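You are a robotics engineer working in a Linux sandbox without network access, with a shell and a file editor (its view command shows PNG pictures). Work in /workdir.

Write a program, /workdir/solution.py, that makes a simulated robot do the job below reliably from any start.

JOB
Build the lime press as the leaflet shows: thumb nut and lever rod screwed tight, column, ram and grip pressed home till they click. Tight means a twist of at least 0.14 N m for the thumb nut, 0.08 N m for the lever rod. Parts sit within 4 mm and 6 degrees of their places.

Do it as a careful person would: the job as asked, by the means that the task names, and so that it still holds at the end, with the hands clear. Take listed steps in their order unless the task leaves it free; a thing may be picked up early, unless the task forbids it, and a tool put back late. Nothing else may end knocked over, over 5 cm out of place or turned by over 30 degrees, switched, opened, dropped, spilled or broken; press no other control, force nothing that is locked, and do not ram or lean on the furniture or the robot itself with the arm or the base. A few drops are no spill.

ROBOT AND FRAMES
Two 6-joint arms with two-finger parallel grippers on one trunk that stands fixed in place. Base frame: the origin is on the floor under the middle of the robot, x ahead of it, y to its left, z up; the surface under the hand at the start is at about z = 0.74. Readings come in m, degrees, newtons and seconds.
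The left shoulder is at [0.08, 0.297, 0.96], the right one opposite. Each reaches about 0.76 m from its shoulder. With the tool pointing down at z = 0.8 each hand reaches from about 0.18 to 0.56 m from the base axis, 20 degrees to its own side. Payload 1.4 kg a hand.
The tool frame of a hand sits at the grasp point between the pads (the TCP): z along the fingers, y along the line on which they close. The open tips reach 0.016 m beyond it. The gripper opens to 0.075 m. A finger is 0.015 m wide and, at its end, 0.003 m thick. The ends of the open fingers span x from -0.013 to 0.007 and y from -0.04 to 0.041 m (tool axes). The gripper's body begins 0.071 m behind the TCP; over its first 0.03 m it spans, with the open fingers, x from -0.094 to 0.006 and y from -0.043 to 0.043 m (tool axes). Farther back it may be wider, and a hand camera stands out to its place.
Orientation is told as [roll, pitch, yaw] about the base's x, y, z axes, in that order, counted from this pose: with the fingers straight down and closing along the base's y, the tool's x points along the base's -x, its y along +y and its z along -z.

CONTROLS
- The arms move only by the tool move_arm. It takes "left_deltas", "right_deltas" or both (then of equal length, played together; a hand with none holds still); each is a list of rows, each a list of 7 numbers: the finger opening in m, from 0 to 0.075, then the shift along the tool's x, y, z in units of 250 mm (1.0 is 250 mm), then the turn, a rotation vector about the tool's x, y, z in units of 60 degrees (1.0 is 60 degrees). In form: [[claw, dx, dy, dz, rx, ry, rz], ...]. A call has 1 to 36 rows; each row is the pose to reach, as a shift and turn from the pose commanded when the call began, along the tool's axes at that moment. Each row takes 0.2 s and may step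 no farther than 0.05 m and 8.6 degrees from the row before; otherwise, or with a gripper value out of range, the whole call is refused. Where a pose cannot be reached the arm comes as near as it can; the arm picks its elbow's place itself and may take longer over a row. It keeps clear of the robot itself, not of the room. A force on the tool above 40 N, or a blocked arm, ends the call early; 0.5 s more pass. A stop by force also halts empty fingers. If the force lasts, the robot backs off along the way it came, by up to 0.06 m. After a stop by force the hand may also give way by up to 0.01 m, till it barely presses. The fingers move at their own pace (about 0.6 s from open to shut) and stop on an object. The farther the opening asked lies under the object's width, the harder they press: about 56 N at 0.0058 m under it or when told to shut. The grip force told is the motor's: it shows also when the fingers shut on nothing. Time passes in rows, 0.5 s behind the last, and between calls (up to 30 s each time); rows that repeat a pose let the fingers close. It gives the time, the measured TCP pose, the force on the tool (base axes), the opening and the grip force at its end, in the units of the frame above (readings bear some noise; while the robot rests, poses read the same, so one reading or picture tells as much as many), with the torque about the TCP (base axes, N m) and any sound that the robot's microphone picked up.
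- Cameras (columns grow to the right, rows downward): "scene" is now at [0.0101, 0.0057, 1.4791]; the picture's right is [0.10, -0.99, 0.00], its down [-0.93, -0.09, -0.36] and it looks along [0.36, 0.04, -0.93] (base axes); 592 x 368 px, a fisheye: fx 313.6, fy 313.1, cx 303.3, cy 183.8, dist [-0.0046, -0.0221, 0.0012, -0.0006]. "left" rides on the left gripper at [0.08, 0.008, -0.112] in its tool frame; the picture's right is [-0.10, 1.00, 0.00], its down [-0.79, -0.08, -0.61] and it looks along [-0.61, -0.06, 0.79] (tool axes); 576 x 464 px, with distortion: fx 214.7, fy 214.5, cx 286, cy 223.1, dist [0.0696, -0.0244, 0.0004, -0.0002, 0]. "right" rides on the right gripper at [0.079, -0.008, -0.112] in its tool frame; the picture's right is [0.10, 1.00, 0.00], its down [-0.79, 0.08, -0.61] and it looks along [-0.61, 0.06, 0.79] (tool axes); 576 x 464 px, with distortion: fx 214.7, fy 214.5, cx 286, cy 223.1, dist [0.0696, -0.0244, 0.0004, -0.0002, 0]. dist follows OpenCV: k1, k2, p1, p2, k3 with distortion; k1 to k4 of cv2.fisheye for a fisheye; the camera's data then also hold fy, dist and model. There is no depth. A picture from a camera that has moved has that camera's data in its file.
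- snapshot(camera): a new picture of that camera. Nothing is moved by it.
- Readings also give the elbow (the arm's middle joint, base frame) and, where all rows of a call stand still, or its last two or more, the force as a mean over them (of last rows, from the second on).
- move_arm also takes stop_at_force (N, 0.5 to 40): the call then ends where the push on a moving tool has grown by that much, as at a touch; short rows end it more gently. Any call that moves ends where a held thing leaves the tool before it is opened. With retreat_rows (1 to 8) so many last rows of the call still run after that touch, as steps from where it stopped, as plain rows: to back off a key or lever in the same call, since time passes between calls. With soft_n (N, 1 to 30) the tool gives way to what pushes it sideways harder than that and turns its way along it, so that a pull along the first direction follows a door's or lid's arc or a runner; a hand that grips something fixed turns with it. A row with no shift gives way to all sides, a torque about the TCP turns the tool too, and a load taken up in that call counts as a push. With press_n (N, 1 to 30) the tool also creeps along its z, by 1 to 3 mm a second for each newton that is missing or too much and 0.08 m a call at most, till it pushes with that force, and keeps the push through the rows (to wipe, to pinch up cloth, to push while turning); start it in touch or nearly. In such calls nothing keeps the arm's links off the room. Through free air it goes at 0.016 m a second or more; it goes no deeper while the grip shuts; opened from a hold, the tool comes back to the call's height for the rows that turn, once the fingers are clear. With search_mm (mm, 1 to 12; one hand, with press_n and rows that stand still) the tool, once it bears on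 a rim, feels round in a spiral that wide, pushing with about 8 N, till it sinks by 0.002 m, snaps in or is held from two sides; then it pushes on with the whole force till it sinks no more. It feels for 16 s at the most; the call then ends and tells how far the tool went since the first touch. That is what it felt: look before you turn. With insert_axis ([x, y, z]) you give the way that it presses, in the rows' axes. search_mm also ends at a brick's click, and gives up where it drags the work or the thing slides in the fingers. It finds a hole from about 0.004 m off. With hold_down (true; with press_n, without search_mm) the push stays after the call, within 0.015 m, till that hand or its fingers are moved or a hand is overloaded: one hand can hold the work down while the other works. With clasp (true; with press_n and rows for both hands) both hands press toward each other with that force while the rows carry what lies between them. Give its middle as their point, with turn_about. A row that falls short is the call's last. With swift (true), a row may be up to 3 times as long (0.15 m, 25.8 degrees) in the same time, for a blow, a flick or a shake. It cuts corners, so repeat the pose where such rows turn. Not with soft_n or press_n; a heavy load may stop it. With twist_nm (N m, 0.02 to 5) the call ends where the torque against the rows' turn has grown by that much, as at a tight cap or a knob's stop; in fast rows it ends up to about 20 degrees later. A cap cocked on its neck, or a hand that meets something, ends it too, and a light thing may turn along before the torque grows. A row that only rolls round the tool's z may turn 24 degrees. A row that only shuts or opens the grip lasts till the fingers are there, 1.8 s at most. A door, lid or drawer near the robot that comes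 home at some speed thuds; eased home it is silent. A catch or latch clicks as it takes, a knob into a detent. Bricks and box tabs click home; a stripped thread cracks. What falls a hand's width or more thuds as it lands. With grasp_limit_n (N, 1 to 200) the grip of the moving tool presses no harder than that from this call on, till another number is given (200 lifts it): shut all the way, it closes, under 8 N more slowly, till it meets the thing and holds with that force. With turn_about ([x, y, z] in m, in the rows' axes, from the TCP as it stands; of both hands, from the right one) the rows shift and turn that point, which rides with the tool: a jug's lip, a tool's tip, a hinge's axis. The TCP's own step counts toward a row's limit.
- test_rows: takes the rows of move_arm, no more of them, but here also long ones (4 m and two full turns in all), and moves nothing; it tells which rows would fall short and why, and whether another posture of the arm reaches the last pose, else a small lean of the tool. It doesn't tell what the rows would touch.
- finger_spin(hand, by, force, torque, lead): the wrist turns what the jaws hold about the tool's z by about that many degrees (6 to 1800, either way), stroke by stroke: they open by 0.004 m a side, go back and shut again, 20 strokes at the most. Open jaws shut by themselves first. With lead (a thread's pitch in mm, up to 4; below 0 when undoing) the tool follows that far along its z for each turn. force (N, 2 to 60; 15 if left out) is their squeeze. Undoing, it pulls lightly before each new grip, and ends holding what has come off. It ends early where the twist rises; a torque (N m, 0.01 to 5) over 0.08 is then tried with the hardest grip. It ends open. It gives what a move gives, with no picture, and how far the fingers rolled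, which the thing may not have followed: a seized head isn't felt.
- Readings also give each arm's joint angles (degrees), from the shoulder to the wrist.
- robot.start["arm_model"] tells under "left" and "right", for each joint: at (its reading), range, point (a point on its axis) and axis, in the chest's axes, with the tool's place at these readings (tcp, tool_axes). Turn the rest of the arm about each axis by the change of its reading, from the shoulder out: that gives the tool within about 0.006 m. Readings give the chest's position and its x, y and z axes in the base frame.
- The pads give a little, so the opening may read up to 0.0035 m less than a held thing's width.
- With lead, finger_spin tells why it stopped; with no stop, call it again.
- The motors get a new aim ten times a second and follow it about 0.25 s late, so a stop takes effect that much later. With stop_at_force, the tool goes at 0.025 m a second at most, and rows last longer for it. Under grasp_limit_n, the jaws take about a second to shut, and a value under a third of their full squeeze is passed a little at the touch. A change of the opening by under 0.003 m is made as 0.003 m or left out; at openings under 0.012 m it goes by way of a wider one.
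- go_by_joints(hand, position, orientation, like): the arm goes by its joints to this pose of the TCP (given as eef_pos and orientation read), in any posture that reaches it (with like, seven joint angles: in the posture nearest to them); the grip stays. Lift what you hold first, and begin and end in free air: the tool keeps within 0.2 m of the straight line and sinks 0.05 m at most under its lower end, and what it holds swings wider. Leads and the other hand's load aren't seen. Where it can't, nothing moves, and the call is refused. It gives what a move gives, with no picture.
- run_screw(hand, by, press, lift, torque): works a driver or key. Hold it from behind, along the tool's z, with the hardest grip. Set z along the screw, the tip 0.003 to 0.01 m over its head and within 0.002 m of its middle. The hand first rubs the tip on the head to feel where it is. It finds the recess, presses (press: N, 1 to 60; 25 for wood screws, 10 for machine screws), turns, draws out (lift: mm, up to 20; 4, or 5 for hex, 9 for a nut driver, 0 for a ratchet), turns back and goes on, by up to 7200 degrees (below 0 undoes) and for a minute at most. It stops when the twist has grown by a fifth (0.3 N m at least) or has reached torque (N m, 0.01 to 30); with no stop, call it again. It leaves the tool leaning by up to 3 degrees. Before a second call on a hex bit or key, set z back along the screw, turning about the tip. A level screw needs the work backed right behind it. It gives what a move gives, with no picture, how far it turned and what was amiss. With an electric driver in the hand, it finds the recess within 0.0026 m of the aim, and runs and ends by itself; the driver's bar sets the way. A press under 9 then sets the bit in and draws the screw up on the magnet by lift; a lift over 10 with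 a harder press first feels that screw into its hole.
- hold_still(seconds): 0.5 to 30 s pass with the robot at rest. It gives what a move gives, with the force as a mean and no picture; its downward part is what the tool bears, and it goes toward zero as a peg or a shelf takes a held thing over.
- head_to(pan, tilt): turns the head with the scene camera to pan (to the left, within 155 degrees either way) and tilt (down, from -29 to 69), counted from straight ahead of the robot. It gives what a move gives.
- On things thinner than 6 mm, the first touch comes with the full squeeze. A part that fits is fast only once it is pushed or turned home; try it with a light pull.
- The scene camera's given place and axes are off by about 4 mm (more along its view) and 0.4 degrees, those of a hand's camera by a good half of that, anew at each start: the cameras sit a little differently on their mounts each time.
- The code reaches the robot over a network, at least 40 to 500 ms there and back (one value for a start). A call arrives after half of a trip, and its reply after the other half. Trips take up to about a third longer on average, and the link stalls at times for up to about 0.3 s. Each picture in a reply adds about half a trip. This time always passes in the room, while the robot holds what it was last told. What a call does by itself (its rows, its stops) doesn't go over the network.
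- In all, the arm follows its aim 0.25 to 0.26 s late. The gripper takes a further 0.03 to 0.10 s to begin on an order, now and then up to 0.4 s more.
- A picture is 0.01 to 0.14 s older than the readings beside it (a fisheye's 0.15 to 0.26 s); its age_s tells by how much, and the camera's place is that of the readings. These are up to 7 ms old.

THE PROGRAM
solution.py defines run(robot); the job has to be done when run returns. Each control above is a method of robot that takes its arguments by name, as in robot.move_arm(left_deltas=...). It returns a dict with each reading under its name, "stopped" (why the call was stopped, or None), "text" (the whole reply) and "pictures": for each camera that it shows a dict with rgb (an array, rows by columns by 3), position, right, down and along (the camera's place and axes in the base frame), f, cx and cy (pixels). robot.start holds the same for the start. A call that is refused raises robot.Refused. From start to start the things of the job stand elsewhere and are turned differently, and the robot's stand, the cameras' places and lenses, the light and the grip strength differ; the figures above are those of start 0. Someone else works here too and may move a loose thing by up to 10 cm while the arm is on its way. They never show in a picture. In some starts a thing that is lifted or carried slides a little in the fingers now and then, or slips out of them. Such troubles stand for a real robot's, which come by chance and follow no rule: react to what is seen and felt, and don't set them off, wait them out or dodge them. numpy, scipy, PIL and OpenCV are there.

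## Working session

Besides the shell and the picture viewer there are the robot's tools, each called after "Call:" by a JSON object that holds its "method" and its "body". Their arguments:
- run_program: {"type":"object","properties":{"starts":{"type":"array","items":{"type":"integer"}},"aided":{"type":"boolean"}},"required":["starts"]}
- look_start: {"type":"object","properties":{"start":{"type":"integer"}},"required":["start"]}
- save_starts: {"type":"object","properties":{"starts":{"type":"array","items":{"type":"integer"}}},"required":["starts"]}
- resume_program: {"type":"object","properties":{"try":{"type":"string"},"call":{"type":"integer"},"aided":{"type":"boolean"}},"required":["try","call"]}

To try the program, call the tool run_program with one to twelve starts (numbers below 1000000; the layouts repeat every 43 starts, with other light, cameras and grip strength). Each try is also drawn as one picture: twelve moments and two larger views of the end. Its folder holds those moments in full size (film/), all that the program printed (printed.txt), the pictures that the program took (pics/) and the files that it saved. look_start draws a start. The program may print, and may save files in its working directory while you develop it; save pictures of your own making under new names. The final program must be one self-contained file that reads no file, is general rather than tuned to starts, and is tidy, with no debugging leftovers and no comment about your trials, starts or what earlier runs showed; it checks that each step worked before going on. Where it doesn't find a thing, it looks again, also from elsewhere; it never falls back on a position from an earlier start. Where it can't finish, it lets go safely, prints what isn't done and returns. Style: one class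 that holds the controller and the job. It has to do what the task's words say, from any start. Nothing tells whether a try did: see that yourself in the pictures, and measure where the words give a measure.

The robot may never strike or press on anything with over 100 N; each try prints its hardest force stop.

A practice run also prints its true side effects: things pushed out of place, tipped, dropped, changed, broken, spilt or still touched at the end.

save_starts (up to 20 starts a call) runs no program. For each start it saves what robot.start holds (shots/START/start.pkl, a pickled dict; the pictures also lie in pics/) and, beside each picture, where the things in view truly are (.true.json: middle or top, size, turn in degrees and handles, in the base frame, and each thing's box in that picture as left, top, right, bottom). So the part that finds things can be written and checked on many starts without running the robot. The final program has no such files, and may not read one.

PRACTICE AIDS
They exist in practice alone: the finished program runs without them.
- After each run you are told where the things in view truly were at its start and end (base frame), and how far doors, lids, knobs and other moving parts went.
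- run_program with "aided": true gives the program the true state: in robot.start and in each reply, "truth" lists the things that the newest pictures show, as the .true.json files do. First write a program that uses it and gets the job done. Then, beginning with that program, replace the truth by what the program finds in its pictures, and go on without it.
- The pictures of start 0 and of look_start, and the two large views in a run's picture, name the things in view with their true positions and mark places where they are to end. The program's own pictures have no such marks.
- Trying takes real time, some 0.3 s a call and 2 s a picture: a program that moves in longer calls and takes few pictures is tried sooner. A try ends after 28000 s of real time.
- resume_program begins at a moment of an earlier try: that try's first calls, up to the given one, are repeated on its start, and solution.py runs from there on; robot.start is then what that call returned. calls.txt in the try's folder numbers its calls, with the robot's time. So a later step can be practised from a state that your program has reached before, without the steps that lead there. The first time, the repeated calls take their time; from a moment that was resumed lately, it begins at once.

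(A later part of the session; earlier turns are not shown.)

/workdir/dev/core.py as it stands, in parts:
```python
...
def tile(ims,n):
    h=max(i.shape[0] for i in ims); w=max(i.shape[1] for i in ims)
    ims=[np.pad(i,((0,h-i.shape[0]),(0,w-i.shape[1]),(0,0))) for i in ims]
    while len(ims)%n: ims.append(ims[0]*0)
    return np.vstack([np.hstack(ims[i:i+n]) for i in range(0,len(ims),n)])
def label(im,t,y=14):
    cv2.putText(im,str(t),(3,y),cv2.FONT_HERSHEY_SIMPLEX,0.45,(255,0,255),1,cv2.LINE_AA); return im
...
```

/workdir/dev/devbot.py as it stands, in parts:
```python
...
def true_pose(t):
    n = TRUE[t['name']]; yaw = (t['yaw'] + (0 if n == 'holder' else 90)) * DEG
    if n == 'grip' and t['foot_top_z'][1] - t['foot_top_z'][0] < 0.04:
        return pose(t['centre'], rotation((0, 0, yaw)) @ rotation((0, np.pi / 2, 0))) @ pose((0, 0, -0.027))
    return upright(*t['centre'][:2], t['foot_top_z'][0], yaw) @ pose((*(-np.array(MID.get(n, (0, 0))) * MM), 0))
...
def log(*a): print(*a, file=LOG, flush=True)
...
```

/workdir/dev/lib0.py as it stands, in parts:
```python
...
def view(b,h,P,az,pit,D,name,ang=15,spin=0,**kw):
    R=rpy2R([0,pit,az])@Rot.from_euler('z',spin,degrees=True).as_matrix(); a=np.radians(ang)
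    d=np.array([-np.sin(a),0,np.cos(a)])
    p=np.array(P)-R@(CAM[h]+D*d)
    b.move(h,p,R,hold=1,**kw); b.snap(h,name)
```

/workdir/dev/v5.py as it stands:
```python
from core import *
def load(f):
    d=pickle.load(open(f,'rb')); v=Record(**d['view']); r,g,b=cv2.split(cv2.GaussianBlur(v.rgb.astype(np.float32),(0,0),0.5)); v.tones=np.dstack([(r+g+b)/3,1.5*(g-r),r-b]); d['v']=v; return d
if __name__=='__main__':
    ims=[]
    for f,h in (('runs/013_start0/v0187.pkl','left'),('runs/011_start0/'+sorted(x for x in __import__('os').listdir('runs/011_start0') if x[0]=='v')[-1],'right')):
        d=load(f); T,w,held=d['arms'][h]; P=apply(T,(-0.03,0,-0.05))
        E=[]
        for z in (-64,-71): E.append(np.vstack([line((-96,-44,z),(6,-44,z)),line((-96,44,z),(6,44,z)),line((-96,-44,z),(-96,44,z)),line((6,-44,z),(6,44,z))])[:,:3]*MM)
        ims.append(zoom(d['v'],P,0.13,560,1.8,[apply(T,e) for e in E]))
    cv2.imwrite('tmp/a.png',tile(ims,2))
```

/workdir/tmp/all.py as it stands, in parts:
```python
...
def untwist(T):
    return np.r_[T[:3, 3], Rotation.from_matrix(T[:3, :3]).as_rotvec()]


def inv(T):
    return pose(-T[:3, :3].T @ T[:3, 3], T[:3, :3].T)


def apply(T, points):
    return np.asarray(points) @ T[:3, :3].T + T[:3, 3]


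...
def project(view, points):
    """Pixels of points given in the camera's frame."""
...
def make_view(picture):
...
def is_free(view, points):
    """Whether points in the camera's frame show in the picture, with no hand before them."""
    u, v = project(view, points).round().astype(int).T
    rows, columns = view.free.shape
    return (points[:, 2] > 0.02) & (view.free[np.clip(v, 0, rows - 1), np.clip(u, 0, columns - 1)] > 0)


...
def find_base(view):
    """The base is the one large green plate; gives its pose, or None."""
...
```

Call:
{"method": "run_program", "body": {"starts": [1,2,3,5,8,9,12,13,14,16,17,19], "aided": true}}

```text
start 1: the program ran to its end; ended at 142 s after 44 calls; force stops 0; side effects: none; picture: runs/022_start1/film.png
truly, at the start (base frame, m): juice cup middle [0.234, 0.205, 0.767], turned 20.0 degrees; ring arm middle [0.493, 0.327, 0.757], turned 16.0 degrees; funnel middle [0.412, -0.144, 0.784], turned -109.0 degrees; strainer cone middle [0.266, 0.351, 0.752], turned -40.0 degrees; pressing dome middle [0.295, -0.154, 0.76], turned -21.0 degrees; spacer sleeve middle [0.278, 0.434, 0.759], turned 136.0 degrees; gear head middle [0.374, 0.406, 0.756], turned -19.0 degrees; square column middle [0.433, -0.082, 0.853], turned -109.0 degrees; thumb nut middle [0.53, -0.039, 0.749], turned -128.0 degrees; ram middle [0.395, -0.196, 0.797], turned -109.0 degrees; lever rod middle [0.382, -0.234, 0.803], turned -109.0 degrees; lever grip middle [0.22, -0.035, 0.752], turned 33.0 degrees; parts holder middle [0.41, -0.15, 0.767], turned -109.0 degrees; press base middle [0.395, 0.13, 0.764], turned -90.0 degrees; crank middle [0.449, 0.718, 0.762], turned -82.0 degrees; steel comb middle [0.549, 0.703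, 0.781], turned -90.0 degrees
truly, at the end (base frame, m): juice cup middle [0.234, 0.205, 0.767], turned 20.0 degrees; ring arm middle [0.493, 0.327, 0.757], turned 16.0 degrees; funnel middle [0.412, -0.144, 0.784], turned -109.0 degrees; strainer cone middle [0.266, 0.351, 0.752], turned -40.0 degrees; pressing dome middle [0.295, -0.154, 0.76], turned -21.0 degrees; spacer sleeve middle [0.278, 0.434, 0.759], turned 136.0 degrees; gear head middle [0.374, 0.406, 0.756], turned -19.0 degrees; square column middle [0.433, -0.082, 0.853], turned -109.0 degrees; thumb nut middle [0.53, -0.039, 0.749], turned -128.0 degrees; ram middle [0.395, -0.196, 0.797], turned -109.0 degrees; lever rod middle [0.382, -0.234, 0.803], turned -109.0 degrees; lever grip middle [0.22, -0.035, 0.752], turned 33.0 degrees; crank middle [0.449, 0.718, 0.762], turned -82.0 degrees

start 2: the program ran to its end; ended at 143 s after 43 calls; force stops 0; side effects: none; picture: runs/022_start2/film.png
truly, at the start (base frame, m): juice cup middle [0.301, -0.065, 0.767], turned -22.0 degrees; ring arm middle [0.298, 0.159, 0.757], turned -167.0 degrees; funnel middle [0.509, -0.318, 0.784], turned -94.0 degrees; strainer cone middle [0.299, 0.035, 0.752], turned -71.0 degrees; pressing dome middle [0.388, -0.305, 0.76], turned 80.0 degrees; spacer sleeve middle [0.35, 0.298, 0.759], turned 86.0 degrees; gear head middle [0.473, 0.148, 0.756], turned -164.0 degrees; square column middle [0.514, -0.252, 0.853], turned -94.0 degrees; thumb nut middle [0.302, -0.141, 0.749], turned -48.0 degrees; ram middle [0.505, -0.372, 0.797], turned -94.0 degrees; lever rod middle [0.502, -0.412, 0.803], turned -94.0 degrees; lever grip middle [0.281, -0.416, 0.752], turned -137.0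 degrees; press base middle [0.445, -0.07, 0.764], turned -90.0 degrees; parts holder middle [0.509, -0.324, 0.767], turned -94.0 degrees
truly, at the end (base frame, m): juice cup middle [0.301, -0.065, 0.767], turned -22.0 degrees; ring arm middle [0.298, 0.159, 0.757], turned -167.0 degrees; funnel middle [0.509, -0.318, 0.784], turned -94.0 degrees; strainer cone middle [0.299, 0.035, 0.752], turned -71.0 degrees; pressing dome middle [0.388, -0.305, 0.76], turned 80.0 degrees; spacer sleeve middle [0.35, 0.298, 0.759], turned 86.0 degrees; gear head middle [0.473, 0.148, 0.756], turned -164.0 degrees; square column middle [0.514, -0.252, 0.853], turned -94.0 degrees; thumb nut middle [0.302, -0.141, 0.749], turned -48.0 degrees; ram middle [0.505, -0.372, 0.797], turned -94.0 degrees; lever rod middle [0.502, -0.412, 0.803], turned -94.0 degrees; lever grip middle [0.281, -0.416, 0.752], turned -137.0 degrees; crank middle [0.499, 0.518, 0.762], turned -82.0 degrees; bearing block middle [0.5, 0.625, 0.752], turned -84.0 degrees; bearing block middle [0.5, 0.68, 0.752], turned -96.0 degrees

start 3: the program ran to its end; ended at 144 s after 44 calls; force stops 0; side effects: none; picture: runs/022_start3/film.png
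truly, at the start (base frame, m): juice cup middle [0.227, 0.092, 0.767], turned -64.0 degrees; ring arm middle [0.306, 0.488, 0.757], turned -160.0 degrees; funnel middle [0.461, -0.063, 0.784], turned -102.0 degrees; strainer cone middle [0.255, 0.321, 0.752], turned -150.0 degrees; pressing dome middle [0.316, -0.069, 0.76], turned 171.0 degrees; spacer sleeve middle [0.207, 0.233, 0.759], turned 63.0 degrees; gear head middle [0.494, 0.36, 0.756], turned 35.0 degrees; square column middle [0.474, 0.002, 0.853], turned -102.0 degrees; thumb nut middle [0.438, -0.217, 0.749], turned 24.0 degrees; ram middle [0.45, -0.116, 0.797], turned -102.0 degrees; lever rod middle [0.442, -0.155, 0.803], turned -102.0 degrees; lever grip middle [0.252, -0.169, 0.752], turned 95.0 degrees; press base middle [0.395, 0.13, 0.764], turned -90.0 degrees; parts holder middle [0.46, -0.069, 0.767], turned -102.0 degrees
truly, at the end (base frame, m): juice cup middle [0.227, 0.092, 0.767], turned -64.0 degrees; ring arm middle [0.306, 0.488, 0.757], turned -160.0 degrees; funnel middle [0.461, -0.063, 0.784], turned -102.0 degrees; strainer cone middle [0.255, 0.321, 0.752], turned -150.0 degrees; pressing dome middle [0.316, -0.069, 0.76], turned 171.0 degrees; spacer sleeve middle [0.207, 0.233, 0.759], turned 63.0 degrees; gear head middle [0.494, 0.36, 0.756], turned 35.0 degrees; square column middle [0.474, 0.002, 0.853], turned -102.0 degrees; thumb nut middle [0.438, -0.217, 0.749], turned 24.0 degrees; ram middle [0.45, -0.116, 0.797], turned -102.0 degrees; lever rod middle [0.442, -0.155, 0.803], turned -102.0 degrees; lever grip middle [0.252, -0.169, 0.752], turned 95.0 degrees; crank middle [0.449, 0.718, 0.762], turned -82.0 degrees

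start 5: the program ran to its end; ended at 137 s after 43 calls; force stops 0; side effects: none; picture: runs/022_start5/film.png
truly, at the start (base frame, m): juice cup middle [0.365, 0.2, 0.767], turned 155.0 degrees; ring arm middle [0.497, 0.173, 0.757], turned 99.0 degrees; funnel middle [0.415, -0.234, 0.784], turned -73.0 degrees; strainer cone middle [0.265, 0.254, 0.752], turned 76.0 degrees; pressing dome middle [0.55, -0.318, 0.76], turned 85.0 degrees; spacer sleeve middle [0.264, -0.066, 0.759], turned -79.0 degrees; gear head middle [0.393, 0.364, 0.756], turned -175.0 degrees; square column middle [0.396, -0.171, 0.853], turned -73.0 degrees; thumb nut middle [0.286, 0.152, 0.749], turned -18.0 degrees; ram middle [0.431, -0.286, 0.797], turned -73.0 degrees; lever rod middle [0.442, -0.324, 0.803], turned -73.0 degrees; lever grip middle [0.548, -0.171, 0.752], turned 33.0 degrees; parts holder middle [0.417, -0.24, 0.767], turned -73.0 degrees; press base middle [0.445, -0.02, 0.764], turned -90.0 degrees
truly, at the end (base frame, m): juice cup middle [0.365, 0.2, 0.767], turned 155.0 degrees; ring arm middle [0.497, 0.173, 0.757], turned 99.0 degrees; funnel middle [0.415, -0.234, 0.784], turned -73.0 degrees; strainer cone middle [0.265, 0.254, 0.752], turned 76.0 degrees; pressing dome middle [0.55, -0.318, 0.76], turned 85.0 degrees; spacer sleeve middle [0.264, -0.066, 0.759], turned -79.0 degrees; gear head middle [0.393, 0.364, 0.756], turned -175.0 degrees; square column middle [0.396, -0.171, 0.853], turned -73.0 degrees; thumb nut middle [0.286, 0.152, 0.749], turned -18.0 degrees; ram middle [0.431, -0.286, 0.797], turned -73.0 degrees; lever rod middle [0.442, -0.324, 0.803], turned -73.0 degrees; lever grip middle [0.548,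 -0.171, 0.752], turned 33.0 degrees; crank middle [0.499, 0.568, 0.762], turned -82.0 degrees; bearing block middle [0.5, 0.675, 0.752], turned -84.0 degrees; bearing block middle [0.5, 0.73, 0.752], turned -96.0 degrees

start 8: the program ran to its end; ended at 129 s after 42 calls; force stops 0; side effects: none; picture: runs/022_start8/film.png
truly, at the start (base frame, m): juice cup middle [0.324, 0.086, 0.767], turned 10.0 degrees; ring arm middle [0.671, 0.323, 0.757], turned -27.0 degrees; funnel middle [0.563, -0.131, 0.784], turned -111.0 degrees; strainer cone middle [0.485, 0.419, 0.752], turned 43.0 degrees; pressing dome middle [0.43, -0.231, 0.76], turned 24.0 degrees; spacer sleeve middle [0.643, 0.099, 0.759], turned -35.0 degrees; gear head middle [0.437, 0.255, 0.756], turned 12.0 degrees; square column middle [0.587, -0.069, 0.853], turned -111.0 degrees; thumb nut middle [0.338, 0.19, 0.749], turned -135.0 degrees; ram middle [0.544, -0.181, 0.797], turned -111.0 degrees; lever rod middle [0.53, -0.218, 0.803], turned -111.0 degrees; lever grip middle [0.315, -0.129, 0.752], turned 19.0 degrees; press base middle [0.495, 0.08, 0.764], turned -90.0 degrees; parts holder middle [0.561, -0.136, 0.767], turned -111.0 degrees
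truly, at the end (base frame, m): juice cup middle [0.324, 0.086, 0.767], turned 10.0 degrees; ring arm middle [0.671, 0.323, 0.757], turned -27.0 degrees; funnel middle [0.563, -0.131, 0.784], turned -111.0 degrees; strainer cone middle [0.485, 0.419, 0.752], turned 43.0 degrees; pressing dome middle [0.43, -0.231, 0.76], turned 24.0 degrees; spacer sleeve middle [0.643, 0.099, 0.759], turned -35.0 degrees; gear head middle [0.437, 0.255, 0.756], turned 12.0 degrees; square column middle [0.587, -0.069, 0.853], turned -111.0 degrees; thumb nut middle [0.338, 0.19, 0.749], turned -135.0 degrees; ram middle [0.544, -0.181, 0.797], turned -111.0 degrees; lever rod middle [0.53, -0.218, 0.803], turned -111.0 degrees; lever grip middle [0.315, -0.129, 0.752], turned 19.0 degrees

start 9: the program ran to its end; ended at 119 s after 41 calls; force stops 0; side effects: none; picture: runs/022_start9/film.png
truly, at the start (base frame, m): juice cup middle [0.337, 0.306, 0.767], turned 97.0 degrees; ring arm middle [0.661, 0.398, 0.757], turned -176.0 degrees; funnel middle [0.593, -0.088, 0.784], turned -80.0 degrees; strainer cone middle [0.314, 0.178, 0.752], turned 149.0 degrees; pressing dome middle [0.372, 0.002, 0.76], turned -154.0 degrees; spacer sleeve middle [0.386, -0.073, 0.759], turned 10.0 degrees; gear head middle [0.485, 0.358, 0.756], turned -31.0 degrees; square column middle [0.581, -0.023, 0.853], turned -80.0 degrees; thumb nut middle [0.286, -0.054, 0.749], turned -93.0 degrees; ram middle [0.603, -0.141, 0.797], turned -80.0 degrees; lever rod middle [0.61, -0.18, 0.803], turned -80.0 degrees; lever grip middle [0.531, -0.119, 0.752], turned 129.0 degrees; press base middle [0.495, 0.13, 0.764], turned -90.0 degrees
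truly, at the end (base frame, m): juice cup middle [0.337, 0.306, 0.767], turned 97.0 degrees; ring arm middle [0.661, 0.398, 0.757], turned -176.0 degrees; funnel middle [0.593, -0.088, 0.784], turned -80.0 degrees; strainer cone middle [0.314, 0.178, 0.752], turned 149.0 degrees; pressing dome middle [0.372, 0.002, 0.76], turned -154.0 degrees; spacer sleeve middle [0.386, -0.073, 0.759], turned 10.0 degrees; gear head middle [0.485, 0.358, 0.756], turned -31.0 degrees; square column middle [0.581, -0.023, 0.853], turned -80.0 degrees; thumb nut middle [0.286, -0.054, 0.749], turned -93.0 degrees; ram middle [0.603, -0.141, 0.797], turned -80.0 degrees; lever rod middle [0.61, -0.18, 0.803], turned -80.0 degrees; lever grip middle [0.531, -0.119, 0.752], turned 129.0 degrees

start 12: the program ran to its end; ended at 141 s after 44 calls; force stops 0; side effects: none; picture: runs/022_start12/film.png
truly, at the start (base frame, m): juice cup middle [0.227, 0.141, 0.767], turned -70.0 degrees; ring arm middle [0.606, 0.369, 0.757], turned 80.0 degrees; funnel middle [0.457, -0.151, 0.784], turned -88.0 degrees; strainer cone middle [0.264, 0.351, 0.752], turned 83.0 degrees; pressing dome middle [0.351, -0.209, 0.76], turned 128.0 degrees; spacer sleeve middle [0.468, 0.296, 0.759], turned 96.0 degrees; gear head middle [0.34, 0.483, 0.756], turned -178.0 degrees; square column middle [0.456, -0.085, 0.853], turned -88.0 degrees; thumb nut middle [0.536, 0.143, 0.749], turned -96.0 degrees; ram middle [0.459, -0.205, 0.797], turned -88.0 degrees; lever rod middle [0.46, -0.245, 0.803], turned -88.0 degrees; lever grip middle [0.358, -0.038, 0.752], turned -101.0 degrees; parts holder middle [0.458, -0.157, 0.767], turned -88.0 degrees; crank middle [0.449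, 0.718, 0.762], turned -82.0 degrees; press base middle [0.395, 0.13, 0.764], turned -90.0 degrees; steel comb middle [0.549, 0.703, 0.781], turned -90.0 degrees
truly, at the end (base frame, m): juice cup middle [0.227, 0.141, 0.767], turned -70.0 degrees; ring arm middle [0.606, 0.369, 0.757], turned 80.0 degrees; funnel middle [0.457, -0.151, 0.784], turned -88.0 degrees; strainer cone middle [0.264, 0.351, 0.752], turned 83.0 degrees; pressing dome middle [0.351, -0.209, 0.76], turned 128.0 degrees; spacer sleeve middle [0.468, 0.296, 0.759], turned 96.0 degrees; gear head middle [0.34, 0.483, 0.756], turned -178.0 degrees; square column middle [0.456, -0.085, 0.853], turned -88.0 degrees; thumb nut middle [0.536, 0.143, 0.749], turned -96.0 degrees; ram middle [0.459, -0.205, 0.797], turned -88.0 degrees; lever rod middle [0.46, -0.245, 0.803], turned -88.0 degrees; lever grip middle [0.358, -0.038, 0.752], turned -101.0 degrees; crank middle [0.449, 0.718, 0.762], turned -82.0 degrees

start 13: the program ran to its end; ended at 155 s after 47 calls; force stops 0; side effects: none; picture: runs/022_start13/film.png
truly, at the start (base frame, m): juice cup middle [0.447, 0.161, 0.767], turned 158.0 degrees; ring arm middle [0.469, 0.295, 0.757], turned 8.0 degrees; funnel middle [0.457, -0.277, 0.784], turned -89.0 degrees; strainer cone middle [0.219, 0.205, 0.752], turned 53.0 degrees; pressing dome middle [0.612, -0.348, 0.76], turned 115.0 degrees; spacer sleeve middle [0.298, 0.163, 0.759], turned 43.0 degrees; gear head middle [0.221, 0.059, 0.756], turned -78.0 degrees; square column middle [0.456, -0.211, 0.853], turned -89.0 degrees; thumb nut middle [0.299, -0.177, 0.749], turned 127.0 degrees; ram middle [0.459, -0.331, 0.797], turned -89.0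 degrees; lever rod middle [0.46, -0.371, 0.803], turned -89.0 degrees; lever grip middle [0.605, -0.229, 0.752], turned -105.0 degrees; press base middle [0.395, -0.02, 0.764], turned -90.0 degrees; parts holder middle [0.458, -0.283, 0.767], turned -89.0 degrees
truly, at the end (base frame, m): juice cup middle [0.447, 0.161, 0.767], turned 158.0 degrees; ring arm middle [0.469, 0.295, 0.757], turned 8.0 degrees; funnel middle [0.457, -0.277, 0.784], turned -89.0 degrees; strainer cone middle [0.219, 0.205, 0.752], turned 53.0 degrees; pressing dome middle [0.612, -0.348, 0.76], turned 115.0 degrees; spacer sleeve middle [0.298, 0.163, 0.759], turned 43.0 degrees; gear head middle [0.221, 0.059, 0.756], turned -78.0 degrees; square column middle [0.456, -0.211, 0.853], turned -89.0 degrees; thumb nut middle [0.299, -0.177, 0.749], turned 127.0 degrees; ram middle [0.459, -0.331, 0.797], turned -89.0 degrees; lever rod middle [0.46, -0.371, 0.803], turned -89.0 degrees; lever grip middle [0.605, -0.229, 0.752], turned -105.0 degrees; crank middle [0.449, 0.568, 0.762], turned -82.0 degrees; bearing block middle [0.45, 0.675, 0.752], turned -84.0 degrees; bearing block middle [0.45, 0.73, 0.752], turned -96.0 degrees; steel comb middle [0.549, 0.553, 0.781], turned -90.0 degrees

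start 14: the program ran to its end; ended at 140 s after 43 calls; force stops 0; side effects: none; picture: runs/022_start14/film.png
truly, at the start (base frame, m): juice cup middle [0.383, 0.01, 0.767], turned 85.0 degrees; ring arm middle [0.508, 0.434, 0.757], turned -97.0 degrees; funnel middle [0.553, -0.081, 0.784], turned -85.0 degrees; strainer cone middle [0.299, 0.281, 0.752], turned -165.0 degrees; pressing dome middle [0.377, -0.197, 0.76], turned 71.0 degrees; spacer sleeve middle [0.289, 0.21, 0.759], turned -76.0 degrees; gear head middle [0.435, 0.307, 0.756], turned -179.0 degrees; square column middle [0.547, -0.015, 0.853], turned -85.0 degrees; thumb nut middle [0.617, 0.242, 0.749], turned 106.0 degrees; ram middle [0.558, -0.135, 0.797], turned -85.0 degrees; lever rod middle [0.562, -0.175, 0.803], turned -85.0 degrees; lever grip middle [0.41, -0.116, 0.752], turned 11.0 degrees; press base middle [0.495, 0.13, 0.764], turned -90.0 degrees
truly, at the end (base frame, m): juice cup middle [0.383, 0.01, 0.767], turned 85.0 degrees; ring arm middle [0.508, 0.434, 0.757], turned -97.0 degrees; funnel middle [0.553, -0.081, 0.784], turned -85.0 degrees; strainer cone middle [0.299, 0.281, 0.752], turned -165.0 degrees; pressing dome middle [0.377, -0.197, 0.76], turned 71.0 degrees; spacer sleeve middle [0.289, 0.21, 0.759], turned -76.0 degrees; gear head middle [0.435, 0.307, 0.756], turned -179.0 degrees; square column middle [0.546, -0.015, 0.853], turned -85.0 degrees; thumb nut middle [0.617, 0.242, 0.749], turned 106.0 degrees; ram middle [0.558, -0.135, 0.797], turned -85.0 degrees; lever rod middle [0.562, -0.175, 0.803], turned -85.0 degrees; lever grip middle [0.41, -0.116, 0.752], turned 11.0 degrees

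start 16: the program ran to its end; ended at 156 s after 43 calls; force stops 0; side effects: none; picture: runs/022_start16/film.png
truly, at the start (base frame, m): juice cup middle [0.22, -0.124, 0.767], turned -19.0 degrees; ring arm middle [0.485, 0.151, 0.757], turned -112.0 degrees; funnel middle [0.427, -0.238, 0.784], turned -78.0 degrees; strainer cone middle [0.23, 0.307, 0.752], turned 21.0 degrees; pressing dome middle [0.587, -0.271, 0.76], turned -168.0 degrees; spacer sleeve middle [0.367, 0.219, 0.759], turned 52.0 degrees; gear head middle [0.266, 0.103, 0.756], turned 107.0 degrees; square column middle [0.413, -0.174, 0.853], turned -78.0 degrees; thumb nut middle [0.225, 0.028, 0.749], turned -164.0 degrees; ram middle [0.439, -0.291, 0.797], turned -78.0 degrees; lever rod middle [0.447, -0.33, 0.803], turned -78.0 degrees; lever grip middle [0.31, -0.198, 0.752], turned 79.0 degrees; press base middle [0.395, -0.02, 0.764], turned -90.0 degrees; parts holder middle [0.428, -0.244, 0.767], turned -78.0 degrees; leaflet middle [0.719, 0.011, 0.873], turned -79.0 degrees
truly, at the end (base frame, m): juice cup middle [0.22, -0.124, 0.767], turned -19.0 degrees; ring arm middle [0.485, 0.151, 0.757], turned -112.0 degrees; funnel middle [0.427, -0.238, 0.784], turned -78.0 degrees; strainer cone middle [0.23, 0.307, 0.752], turned 21.0 degrees; pressing dome middle [0.587, -0.271, 0.76], turned -168.0 degrees; spacer sleeve middle [0.367, 0.219, 0.759], turned 52.0 degrees; gear head middle [0.266, 0.103, 0.756], turned 107.0 degrees; square column middle [0.413, -0.174, 0.853], turned -78.0 degrees; thumb nut middle [0.225, 0.028, 0.749], turned -164.0 degrees; ram middle [0.439, -0.291, 0.797], turned -78.0 degrees; lever rod middle [0.447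, -0.33, 0.803], turned -78.0 degrees; lever grip middle [0.31, -0.198, 0.752], turned 79.0 degrees; crank middle [0.449, 0.568, 0.762], turned -82.0 degrees; bearing block middle [0.45, 0.675, 0.752], turned -84.0 degrees; bearing block middle [0.45, 0.73, 0.752], turned -96.0 degrees; steel comb middle [0.549, 0.553, 0.781], turned -90.0 degrees

start 17: the program ran to its end; ended at 143 s after 44 calls; force stops 0; side effects: none; picture: runs/022_start17/film.png
truly, at the start (base frame, m): juice cup middle [0.265, 0.018, 0.767], turned 76.0 degrees; ring arm middle [0.302, 0.205, 0.757], turned 45.0 degrees; funnel middle [0.496, -0.257, 0.784], turned -90.0 degrees; strainer cone middle [0.272, -0.146, 0.752], turned 86.0 degrees; pressing dome middle [0.258, -0.319, 0.76], turned 135.0 degrees; spacer sleeve middle [0.582, -0.013, 0.759], turned -98.0 degrees; gear head middle [0.463, 0.182, 0.756], turned 163.0 degrees; square column middle [0.496, -0.191, 0.853], turned -90.0 degrees; thumb nut middle [0.346, -0.177, 0.749], turned -18.0 degrees; ram middle [0.496, -0.311, 0.797], turned -90.0 degrees; lever rod middle [0.497, -0.351, 0.803], turned -90.0 degrees; lever grip middle [0.394, -0.31, 0.752], turned 48.0 degrees; press base middle [0.445, -0.02, 0.764], turned -90.0 degrees; parts holder middle [0.496, -0.263, 0.767], turned -90.0 degrees
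truly, at the end (base frame, m): juice cup middle [0.265, 0.018, 0.767], turned 76.0 degrees; ring arm middle [0.302, 0.205, 0.757], turned 45.0 degrees; funnel middle [0.496, -0.257, 0.784], turned -90.0 degrees; strainer cone middle [0.272, -0.146, 0.752], turned 86.0 degrees; pressing dome middle [0.258, -0.319, 0.76], turned 135.0 degrees; spacer sleeve middle [0.582, -0.013, 0.759], turned -98.0 degrees; gear head middle [0.463, 0.182, 0.756], turned 163.0 degrees; square column middle [0.496, -0.191, 0.853], turned -90.0 degrees; thumb nut middle [0.346, -0.177, 0.749], turned -18.0 degrees; ram middle [0.496, -0.311, 0.797], turned -90.0 degrees; lever rod middle [0.497, -0.351, 0.803], turned -90.0 degrees; lever grip middle [0.394, -0.31, 0.752], turned 48.0 degrees; crank middle [0.499, 0.568, 0.762], turned -82.0 degrees; bearing block middle [0.5, 0.675, 0.752], turned -84.0 degrees; bearing block middle [0.5, 0.73, 0.752], turned -96.0 degrees

start 19: the program ran to its end; ended at 123 s after 42 calls; force stops 0; side effects: none; picture: runs/022_start19/film.png
truly, at the start (base frame, m): juice cup middle [0.625, 0.082, 0.767], turned -177.0 degrees; ring arm middle [0.407, 0.255, 0.757], turned -30.0 degrees; funnel middle [0.581, -0.34, 0.784], turned -74.0 degrees; strainer cone middle [0.461, 0.131, 0.752], turned -5.0 degrees; pressing dome middle [0.362, -0.204, 0.76], turned -174.0 degrees; spacer sleeve middle [0.518, 0.044, 0.759], turned -157.0 degrees; gear head middle [0.334, 0.086, 0.756], turned -95.0 degrees; square column middle [0.564, -0.276, 0.853], turned -74.0 degrees; thumb nut middle [0.396, -0.382, 0.749], turned 157.0 degrees; ram middle [0.596, -0.392, 0.797], turned -74.0 degrees; lever rod middle [0.607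, -0.43, 0.803], turned -74.0 degrees; lever grip middle [0.303, -0.098, 0.752], turned 100.0 degrees; press base middle [0.495, -0.07, 0.764], turned -90.0 degrees; parts holder middle [0.583, -0.346, 0.767], turned -74.0 degrees
truly, at the end (base frame, m): juice cup middle [0.625, 0.082, 0.767], turned -177.0 degrees; ring arm middle [0.407, 0.255, 0.757], turned -30.0 degrees; funnel middle [0.581, -0.34, 0.784], turned -74.0 degrees; strainer cone middle [0.461, 0.131, 0.752], turned -5.0 degrees; pressing dome middle [0.362, -0.204, 0.76], turned -174.0 degrees; spacer sleeve middle [0.518, 0.044, 0.759], turned -157.0 degrees; gear head middle [0.334, 0.086, 0.756], turned -95.0 degrees; square column middle [0.564, -0.276, 0.853], turned -74.0 degrees; thumb nut middle [0.396, -0.382, 0.749], turned 157.0 degrees; ram middle [0.596, -0.392, 0.797], turned -74.0 degrees; lever rod middle [0.607, -0.43, 0.803], turned -74.0 degrees; lever grip middle [0.303, -0.098, 0.752], turned 100.0 degrees
```

```bash
cd /workdir; ls runs | tail -13
```

```text
021_start0
022_start1
022_start12
022_start13
022_start14
022_start16
022_start17
022_start19
022_start2
022_start3
022_start5
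022_start8
022_start9
```

```bash
cd /workdir && export OMP_NUM_THREADS=1 OPENBLAS_NUM_THREADS=1
cat > dev/s0.py <<'E'
from v5 import *
import os
exec(open('dev/devbot.py').read().split('class Spy')[0])
KS=(1,2,3,5,8,9,12,13,14,16,17,19)
def scene(k,i=0): return make_view(pickle.load(open(f'runs/022_start{k}/scene{i}.pkl','rb'))['pictures']['scene'])
def truths(k): return {n:true_pose(t) for n,t in pickle.load(open(f'runs/022_start{k}/truth.pkl','rb')).items()}
def hands(k): return [load(f) for f in sorted(glob.glob(f'runs/022_start{k}/v*.pkl'))]
def flat(rgb): return np.ascontiguousarray(np.clip(rgb,0,255).astype(np.uint8)[::-1,::-1,::-1])
if __name__=='__main__':
    cv2.imwrite('tmp/a.png',tile([label(np.ascontiguousarray(scene(k).rgb[...,::-1]),k) for k in (2,9,13,19)],2))
E
python3 dev/s0.py; for k in 1 2 3 5 8 9 12 13 14 16 17 19; do grep -c . runs/022_start$k/log.txt | tr '\n' ' '; ls runs/022_start$k/v*.pkl | wc -l | tr '\n' ';'; done; grep -h '>>' runs/022_start*/log.txt | cut -c1-150 | sort | uniq -c | sort -rn | head
```

```text
8 14;8 14;8 14;8 14;8 14;8 15;8 14;8 14;8 14;8 14;8 14;8 14;
```

View /workdir/tmp/a.png

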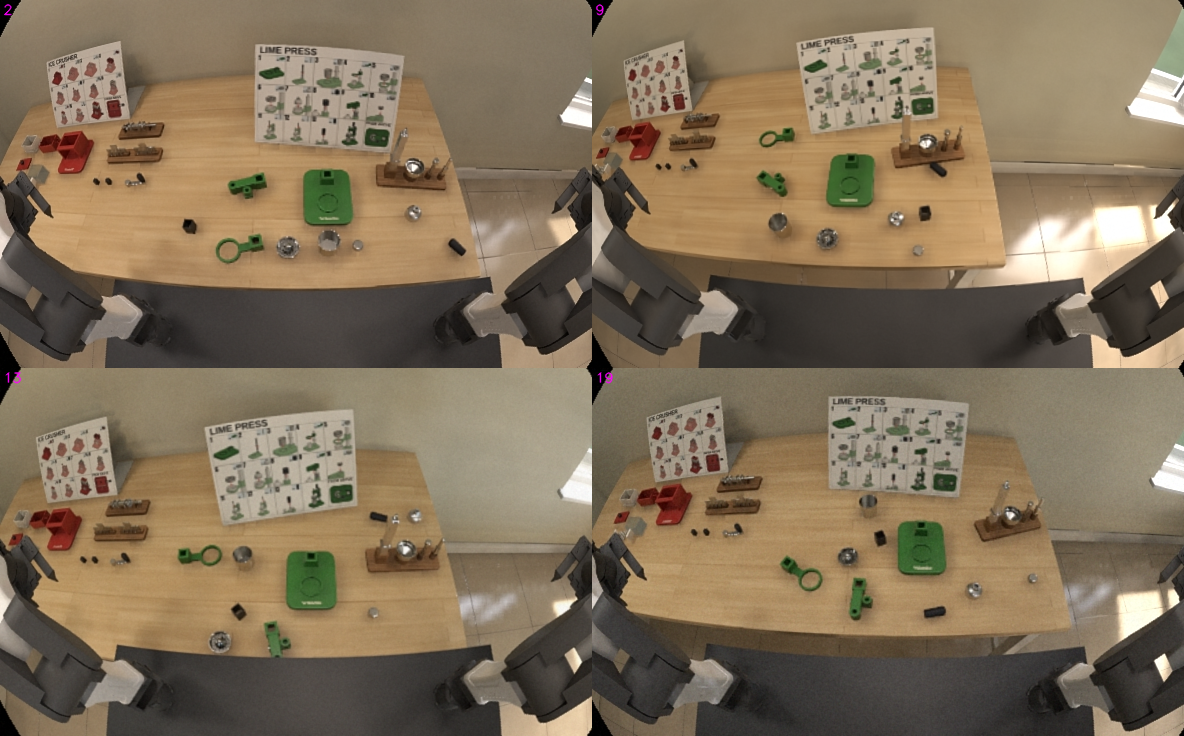

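```bash
cd /workdir && export OMP_NUM_THREADS=1 OPENBLAS_NUM_THREADS=1 && cat > dev/s1.py <<'E'
from s0 import *
def on_table(view):
    """table point under each pixel"""
def feats(view, base):
    rgb=np.log(cv2.GaussianBlur(view.rgb.astype(np.float32),(0,0),0.6)+4)
    x,y=np.meshgrid(np.arange(-0.18,0.2,0.01),np.arange(-0.4,0.45,0.01))
    P=apply(inv(view.pose),apply(base,np.c_[x.ravel(),y.ravel(),0*x.ravel()])); P=P[is_free(view,P)]
    u,v=project(view,P).round().astype(int).T
    r,g,b=np.moveaxis(rgb-np.median(rgb[v,u],0),-1,0)
    return np.dstack([(r+g+b)/3,g-r,b-r])
if __name__=='__main__':
    ims=[]
    for k,hv in ((9,2),(13,9),(19,4)):
        T=truths(k); H=hands(k); base=H[0]['things']['base']
        for v in (scene(k),H[hv]['v']):
            f=feats(v,base); n=368
            row=[np.ascontiguousarray(v.rgb[...,::-1])]+[cv2.applyColorMap(np.clip(128+f[...,i]*s,0,255).astype(np.uint8),cv2.COLORMAP_JET) for i,s in ((0,100),(1,400),(2,200))]
            ims+=[cv2.resize(r[20:300,100:520] if v.fisheye else r,(420,280),interpolation=cv2.INTER_AREA) for r in row]
    cv2.imwrite('tmp/a.png',tile(ims[:16],4))
E
python3 dev/s1.py
```

```text
(no output)
```

View /workdir/tmp/a.png

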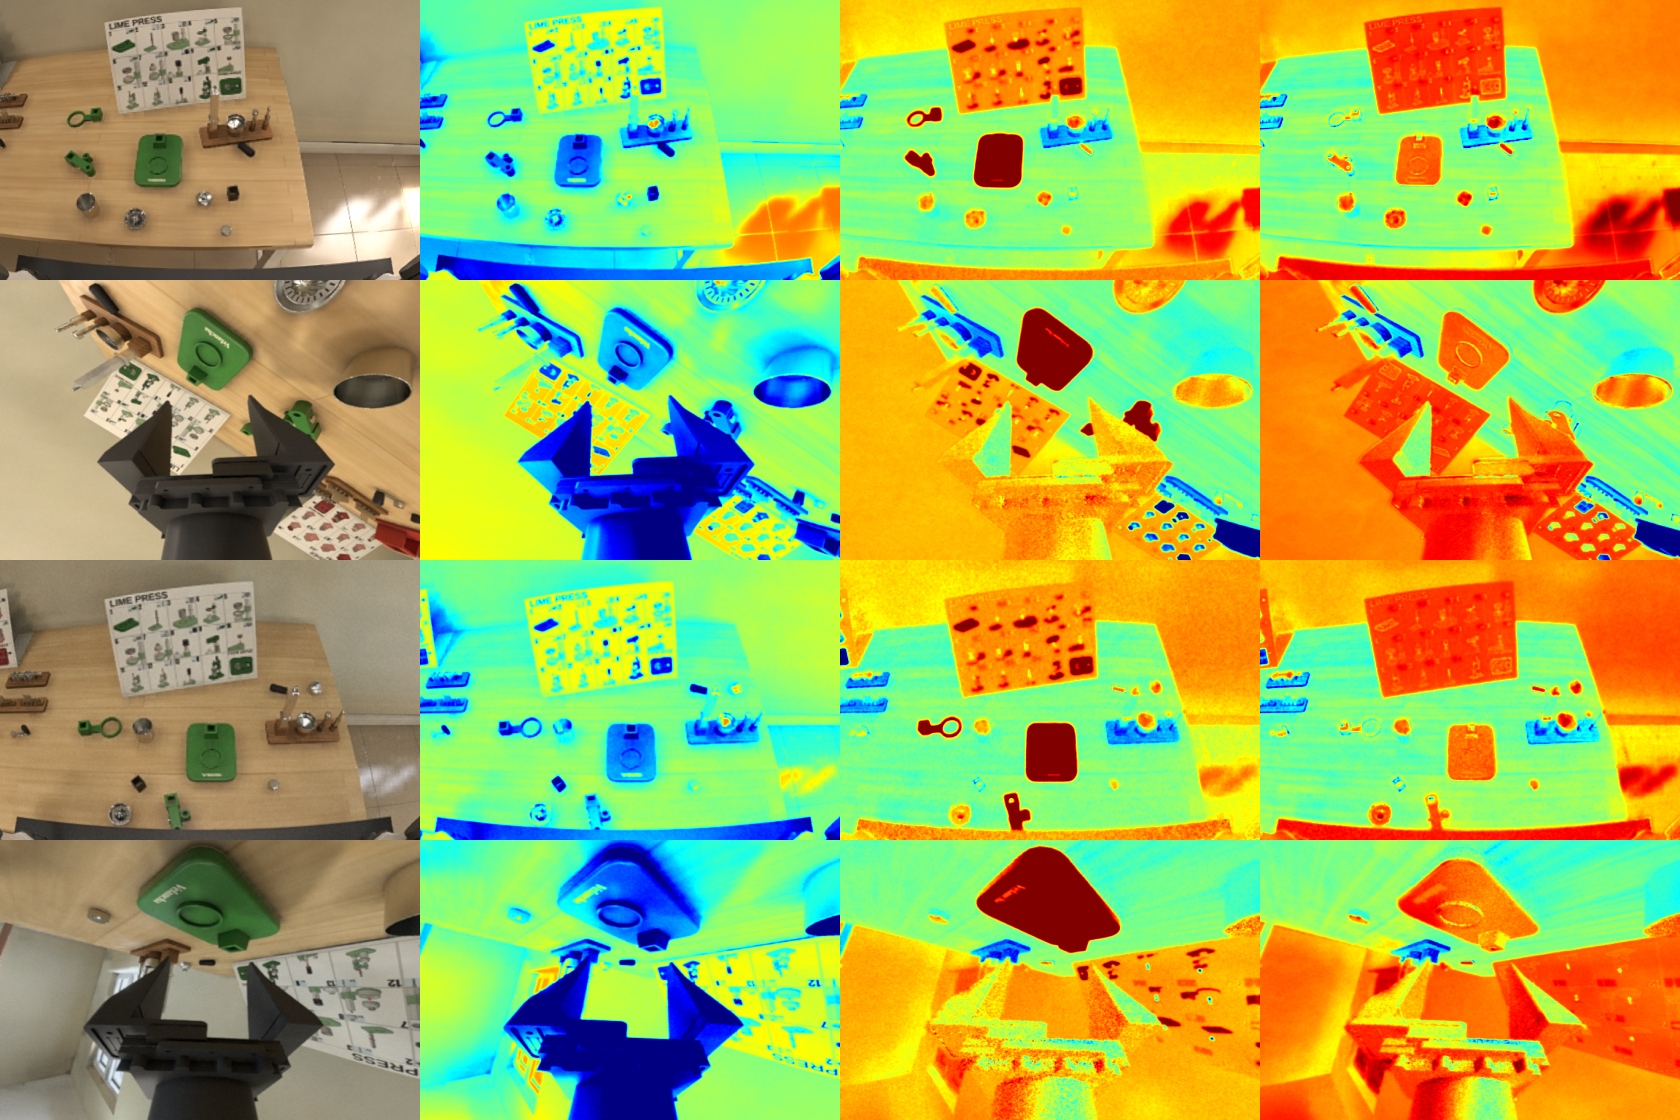

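```bash
cd /workdir && export OMP_NUM_THREADS=1 OPENBLAS_NUM_THREADS=1 && cat > dev/s2.py <<'E'
from s1 import *
ims=[]
for k in KS:
    v=scene(k); base=find_base(v); f=feats(v,base); wood=(np.abs(f[...,1])<0.05)&(np.abs(f[...,2])<0.13)
    x,y=np.meshgrid(np.arange(-0.4,0.7,0.002),np.arange(-0.6,0.6,0.002),indexing='ij')
    at=project(v,apply(inv(v.pose),apply(base,np.dstack([x,y,0*x])))).astype(np.float32)
    w=cv2.remap(wood.astype(np.uint8),at,None,cv2.INTER_NEAREST)
    cy=w[125:300].mean(0)>0.5; cx=w[:,100:540].mean(1)>0.3
    print(k,untwist(base)[[0,1,5]]*[1e3,1e3,57.3],'y',y[0][cy].min().round(3),'x',x[:,0][cx].min().round(3),x[:,0][cx].max().round(3))
    ims.append(cv2.resize(flat(cv2.remap(v.rgb,at,None,cv2.INTER_LINEAR)*(0.6+0.6*w[...,None])),(400,367)))
cv2.imwrite('tmp/a.png',tile(ims[:8],4))
E
python3 dev/s2.py
```

```text
1 [394.09 141.55  -0.39] y -0.412 x -0.206 0.534
2 [445.03 -64.74   0.62] y -0.416 x -0.254 0.55
3 [401.55 127.1   -0.68] y -0.418 x -0.21 0.552
5 [448.64 -19.82   0.17] y -0.414 x -0.256 0.544
8 [499.92  85.02   0.47] y -0.414 x -0.302 0.55
9 [498.68 125.21  -0.34] y -0.41 x -0.3 0.548
12 [391.62 130.17   0.17] y -0.412 x -0.204 0.54
13 [396.74 -18.45   0.05] y -0.412 x -0.204 0.548
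14 [499.58 131.76  -0.4 ] y -0.412 x -0.304 0.54
16 [391.48 -17.07   0.  ] y -0.412 x -0.202 0.54
17 [450.67 -25.32   0.24] y -0.416 x -0.254 0.55
19 [502.21 -71.07  -0.25] y -0.42 x -0.308 0.552
```

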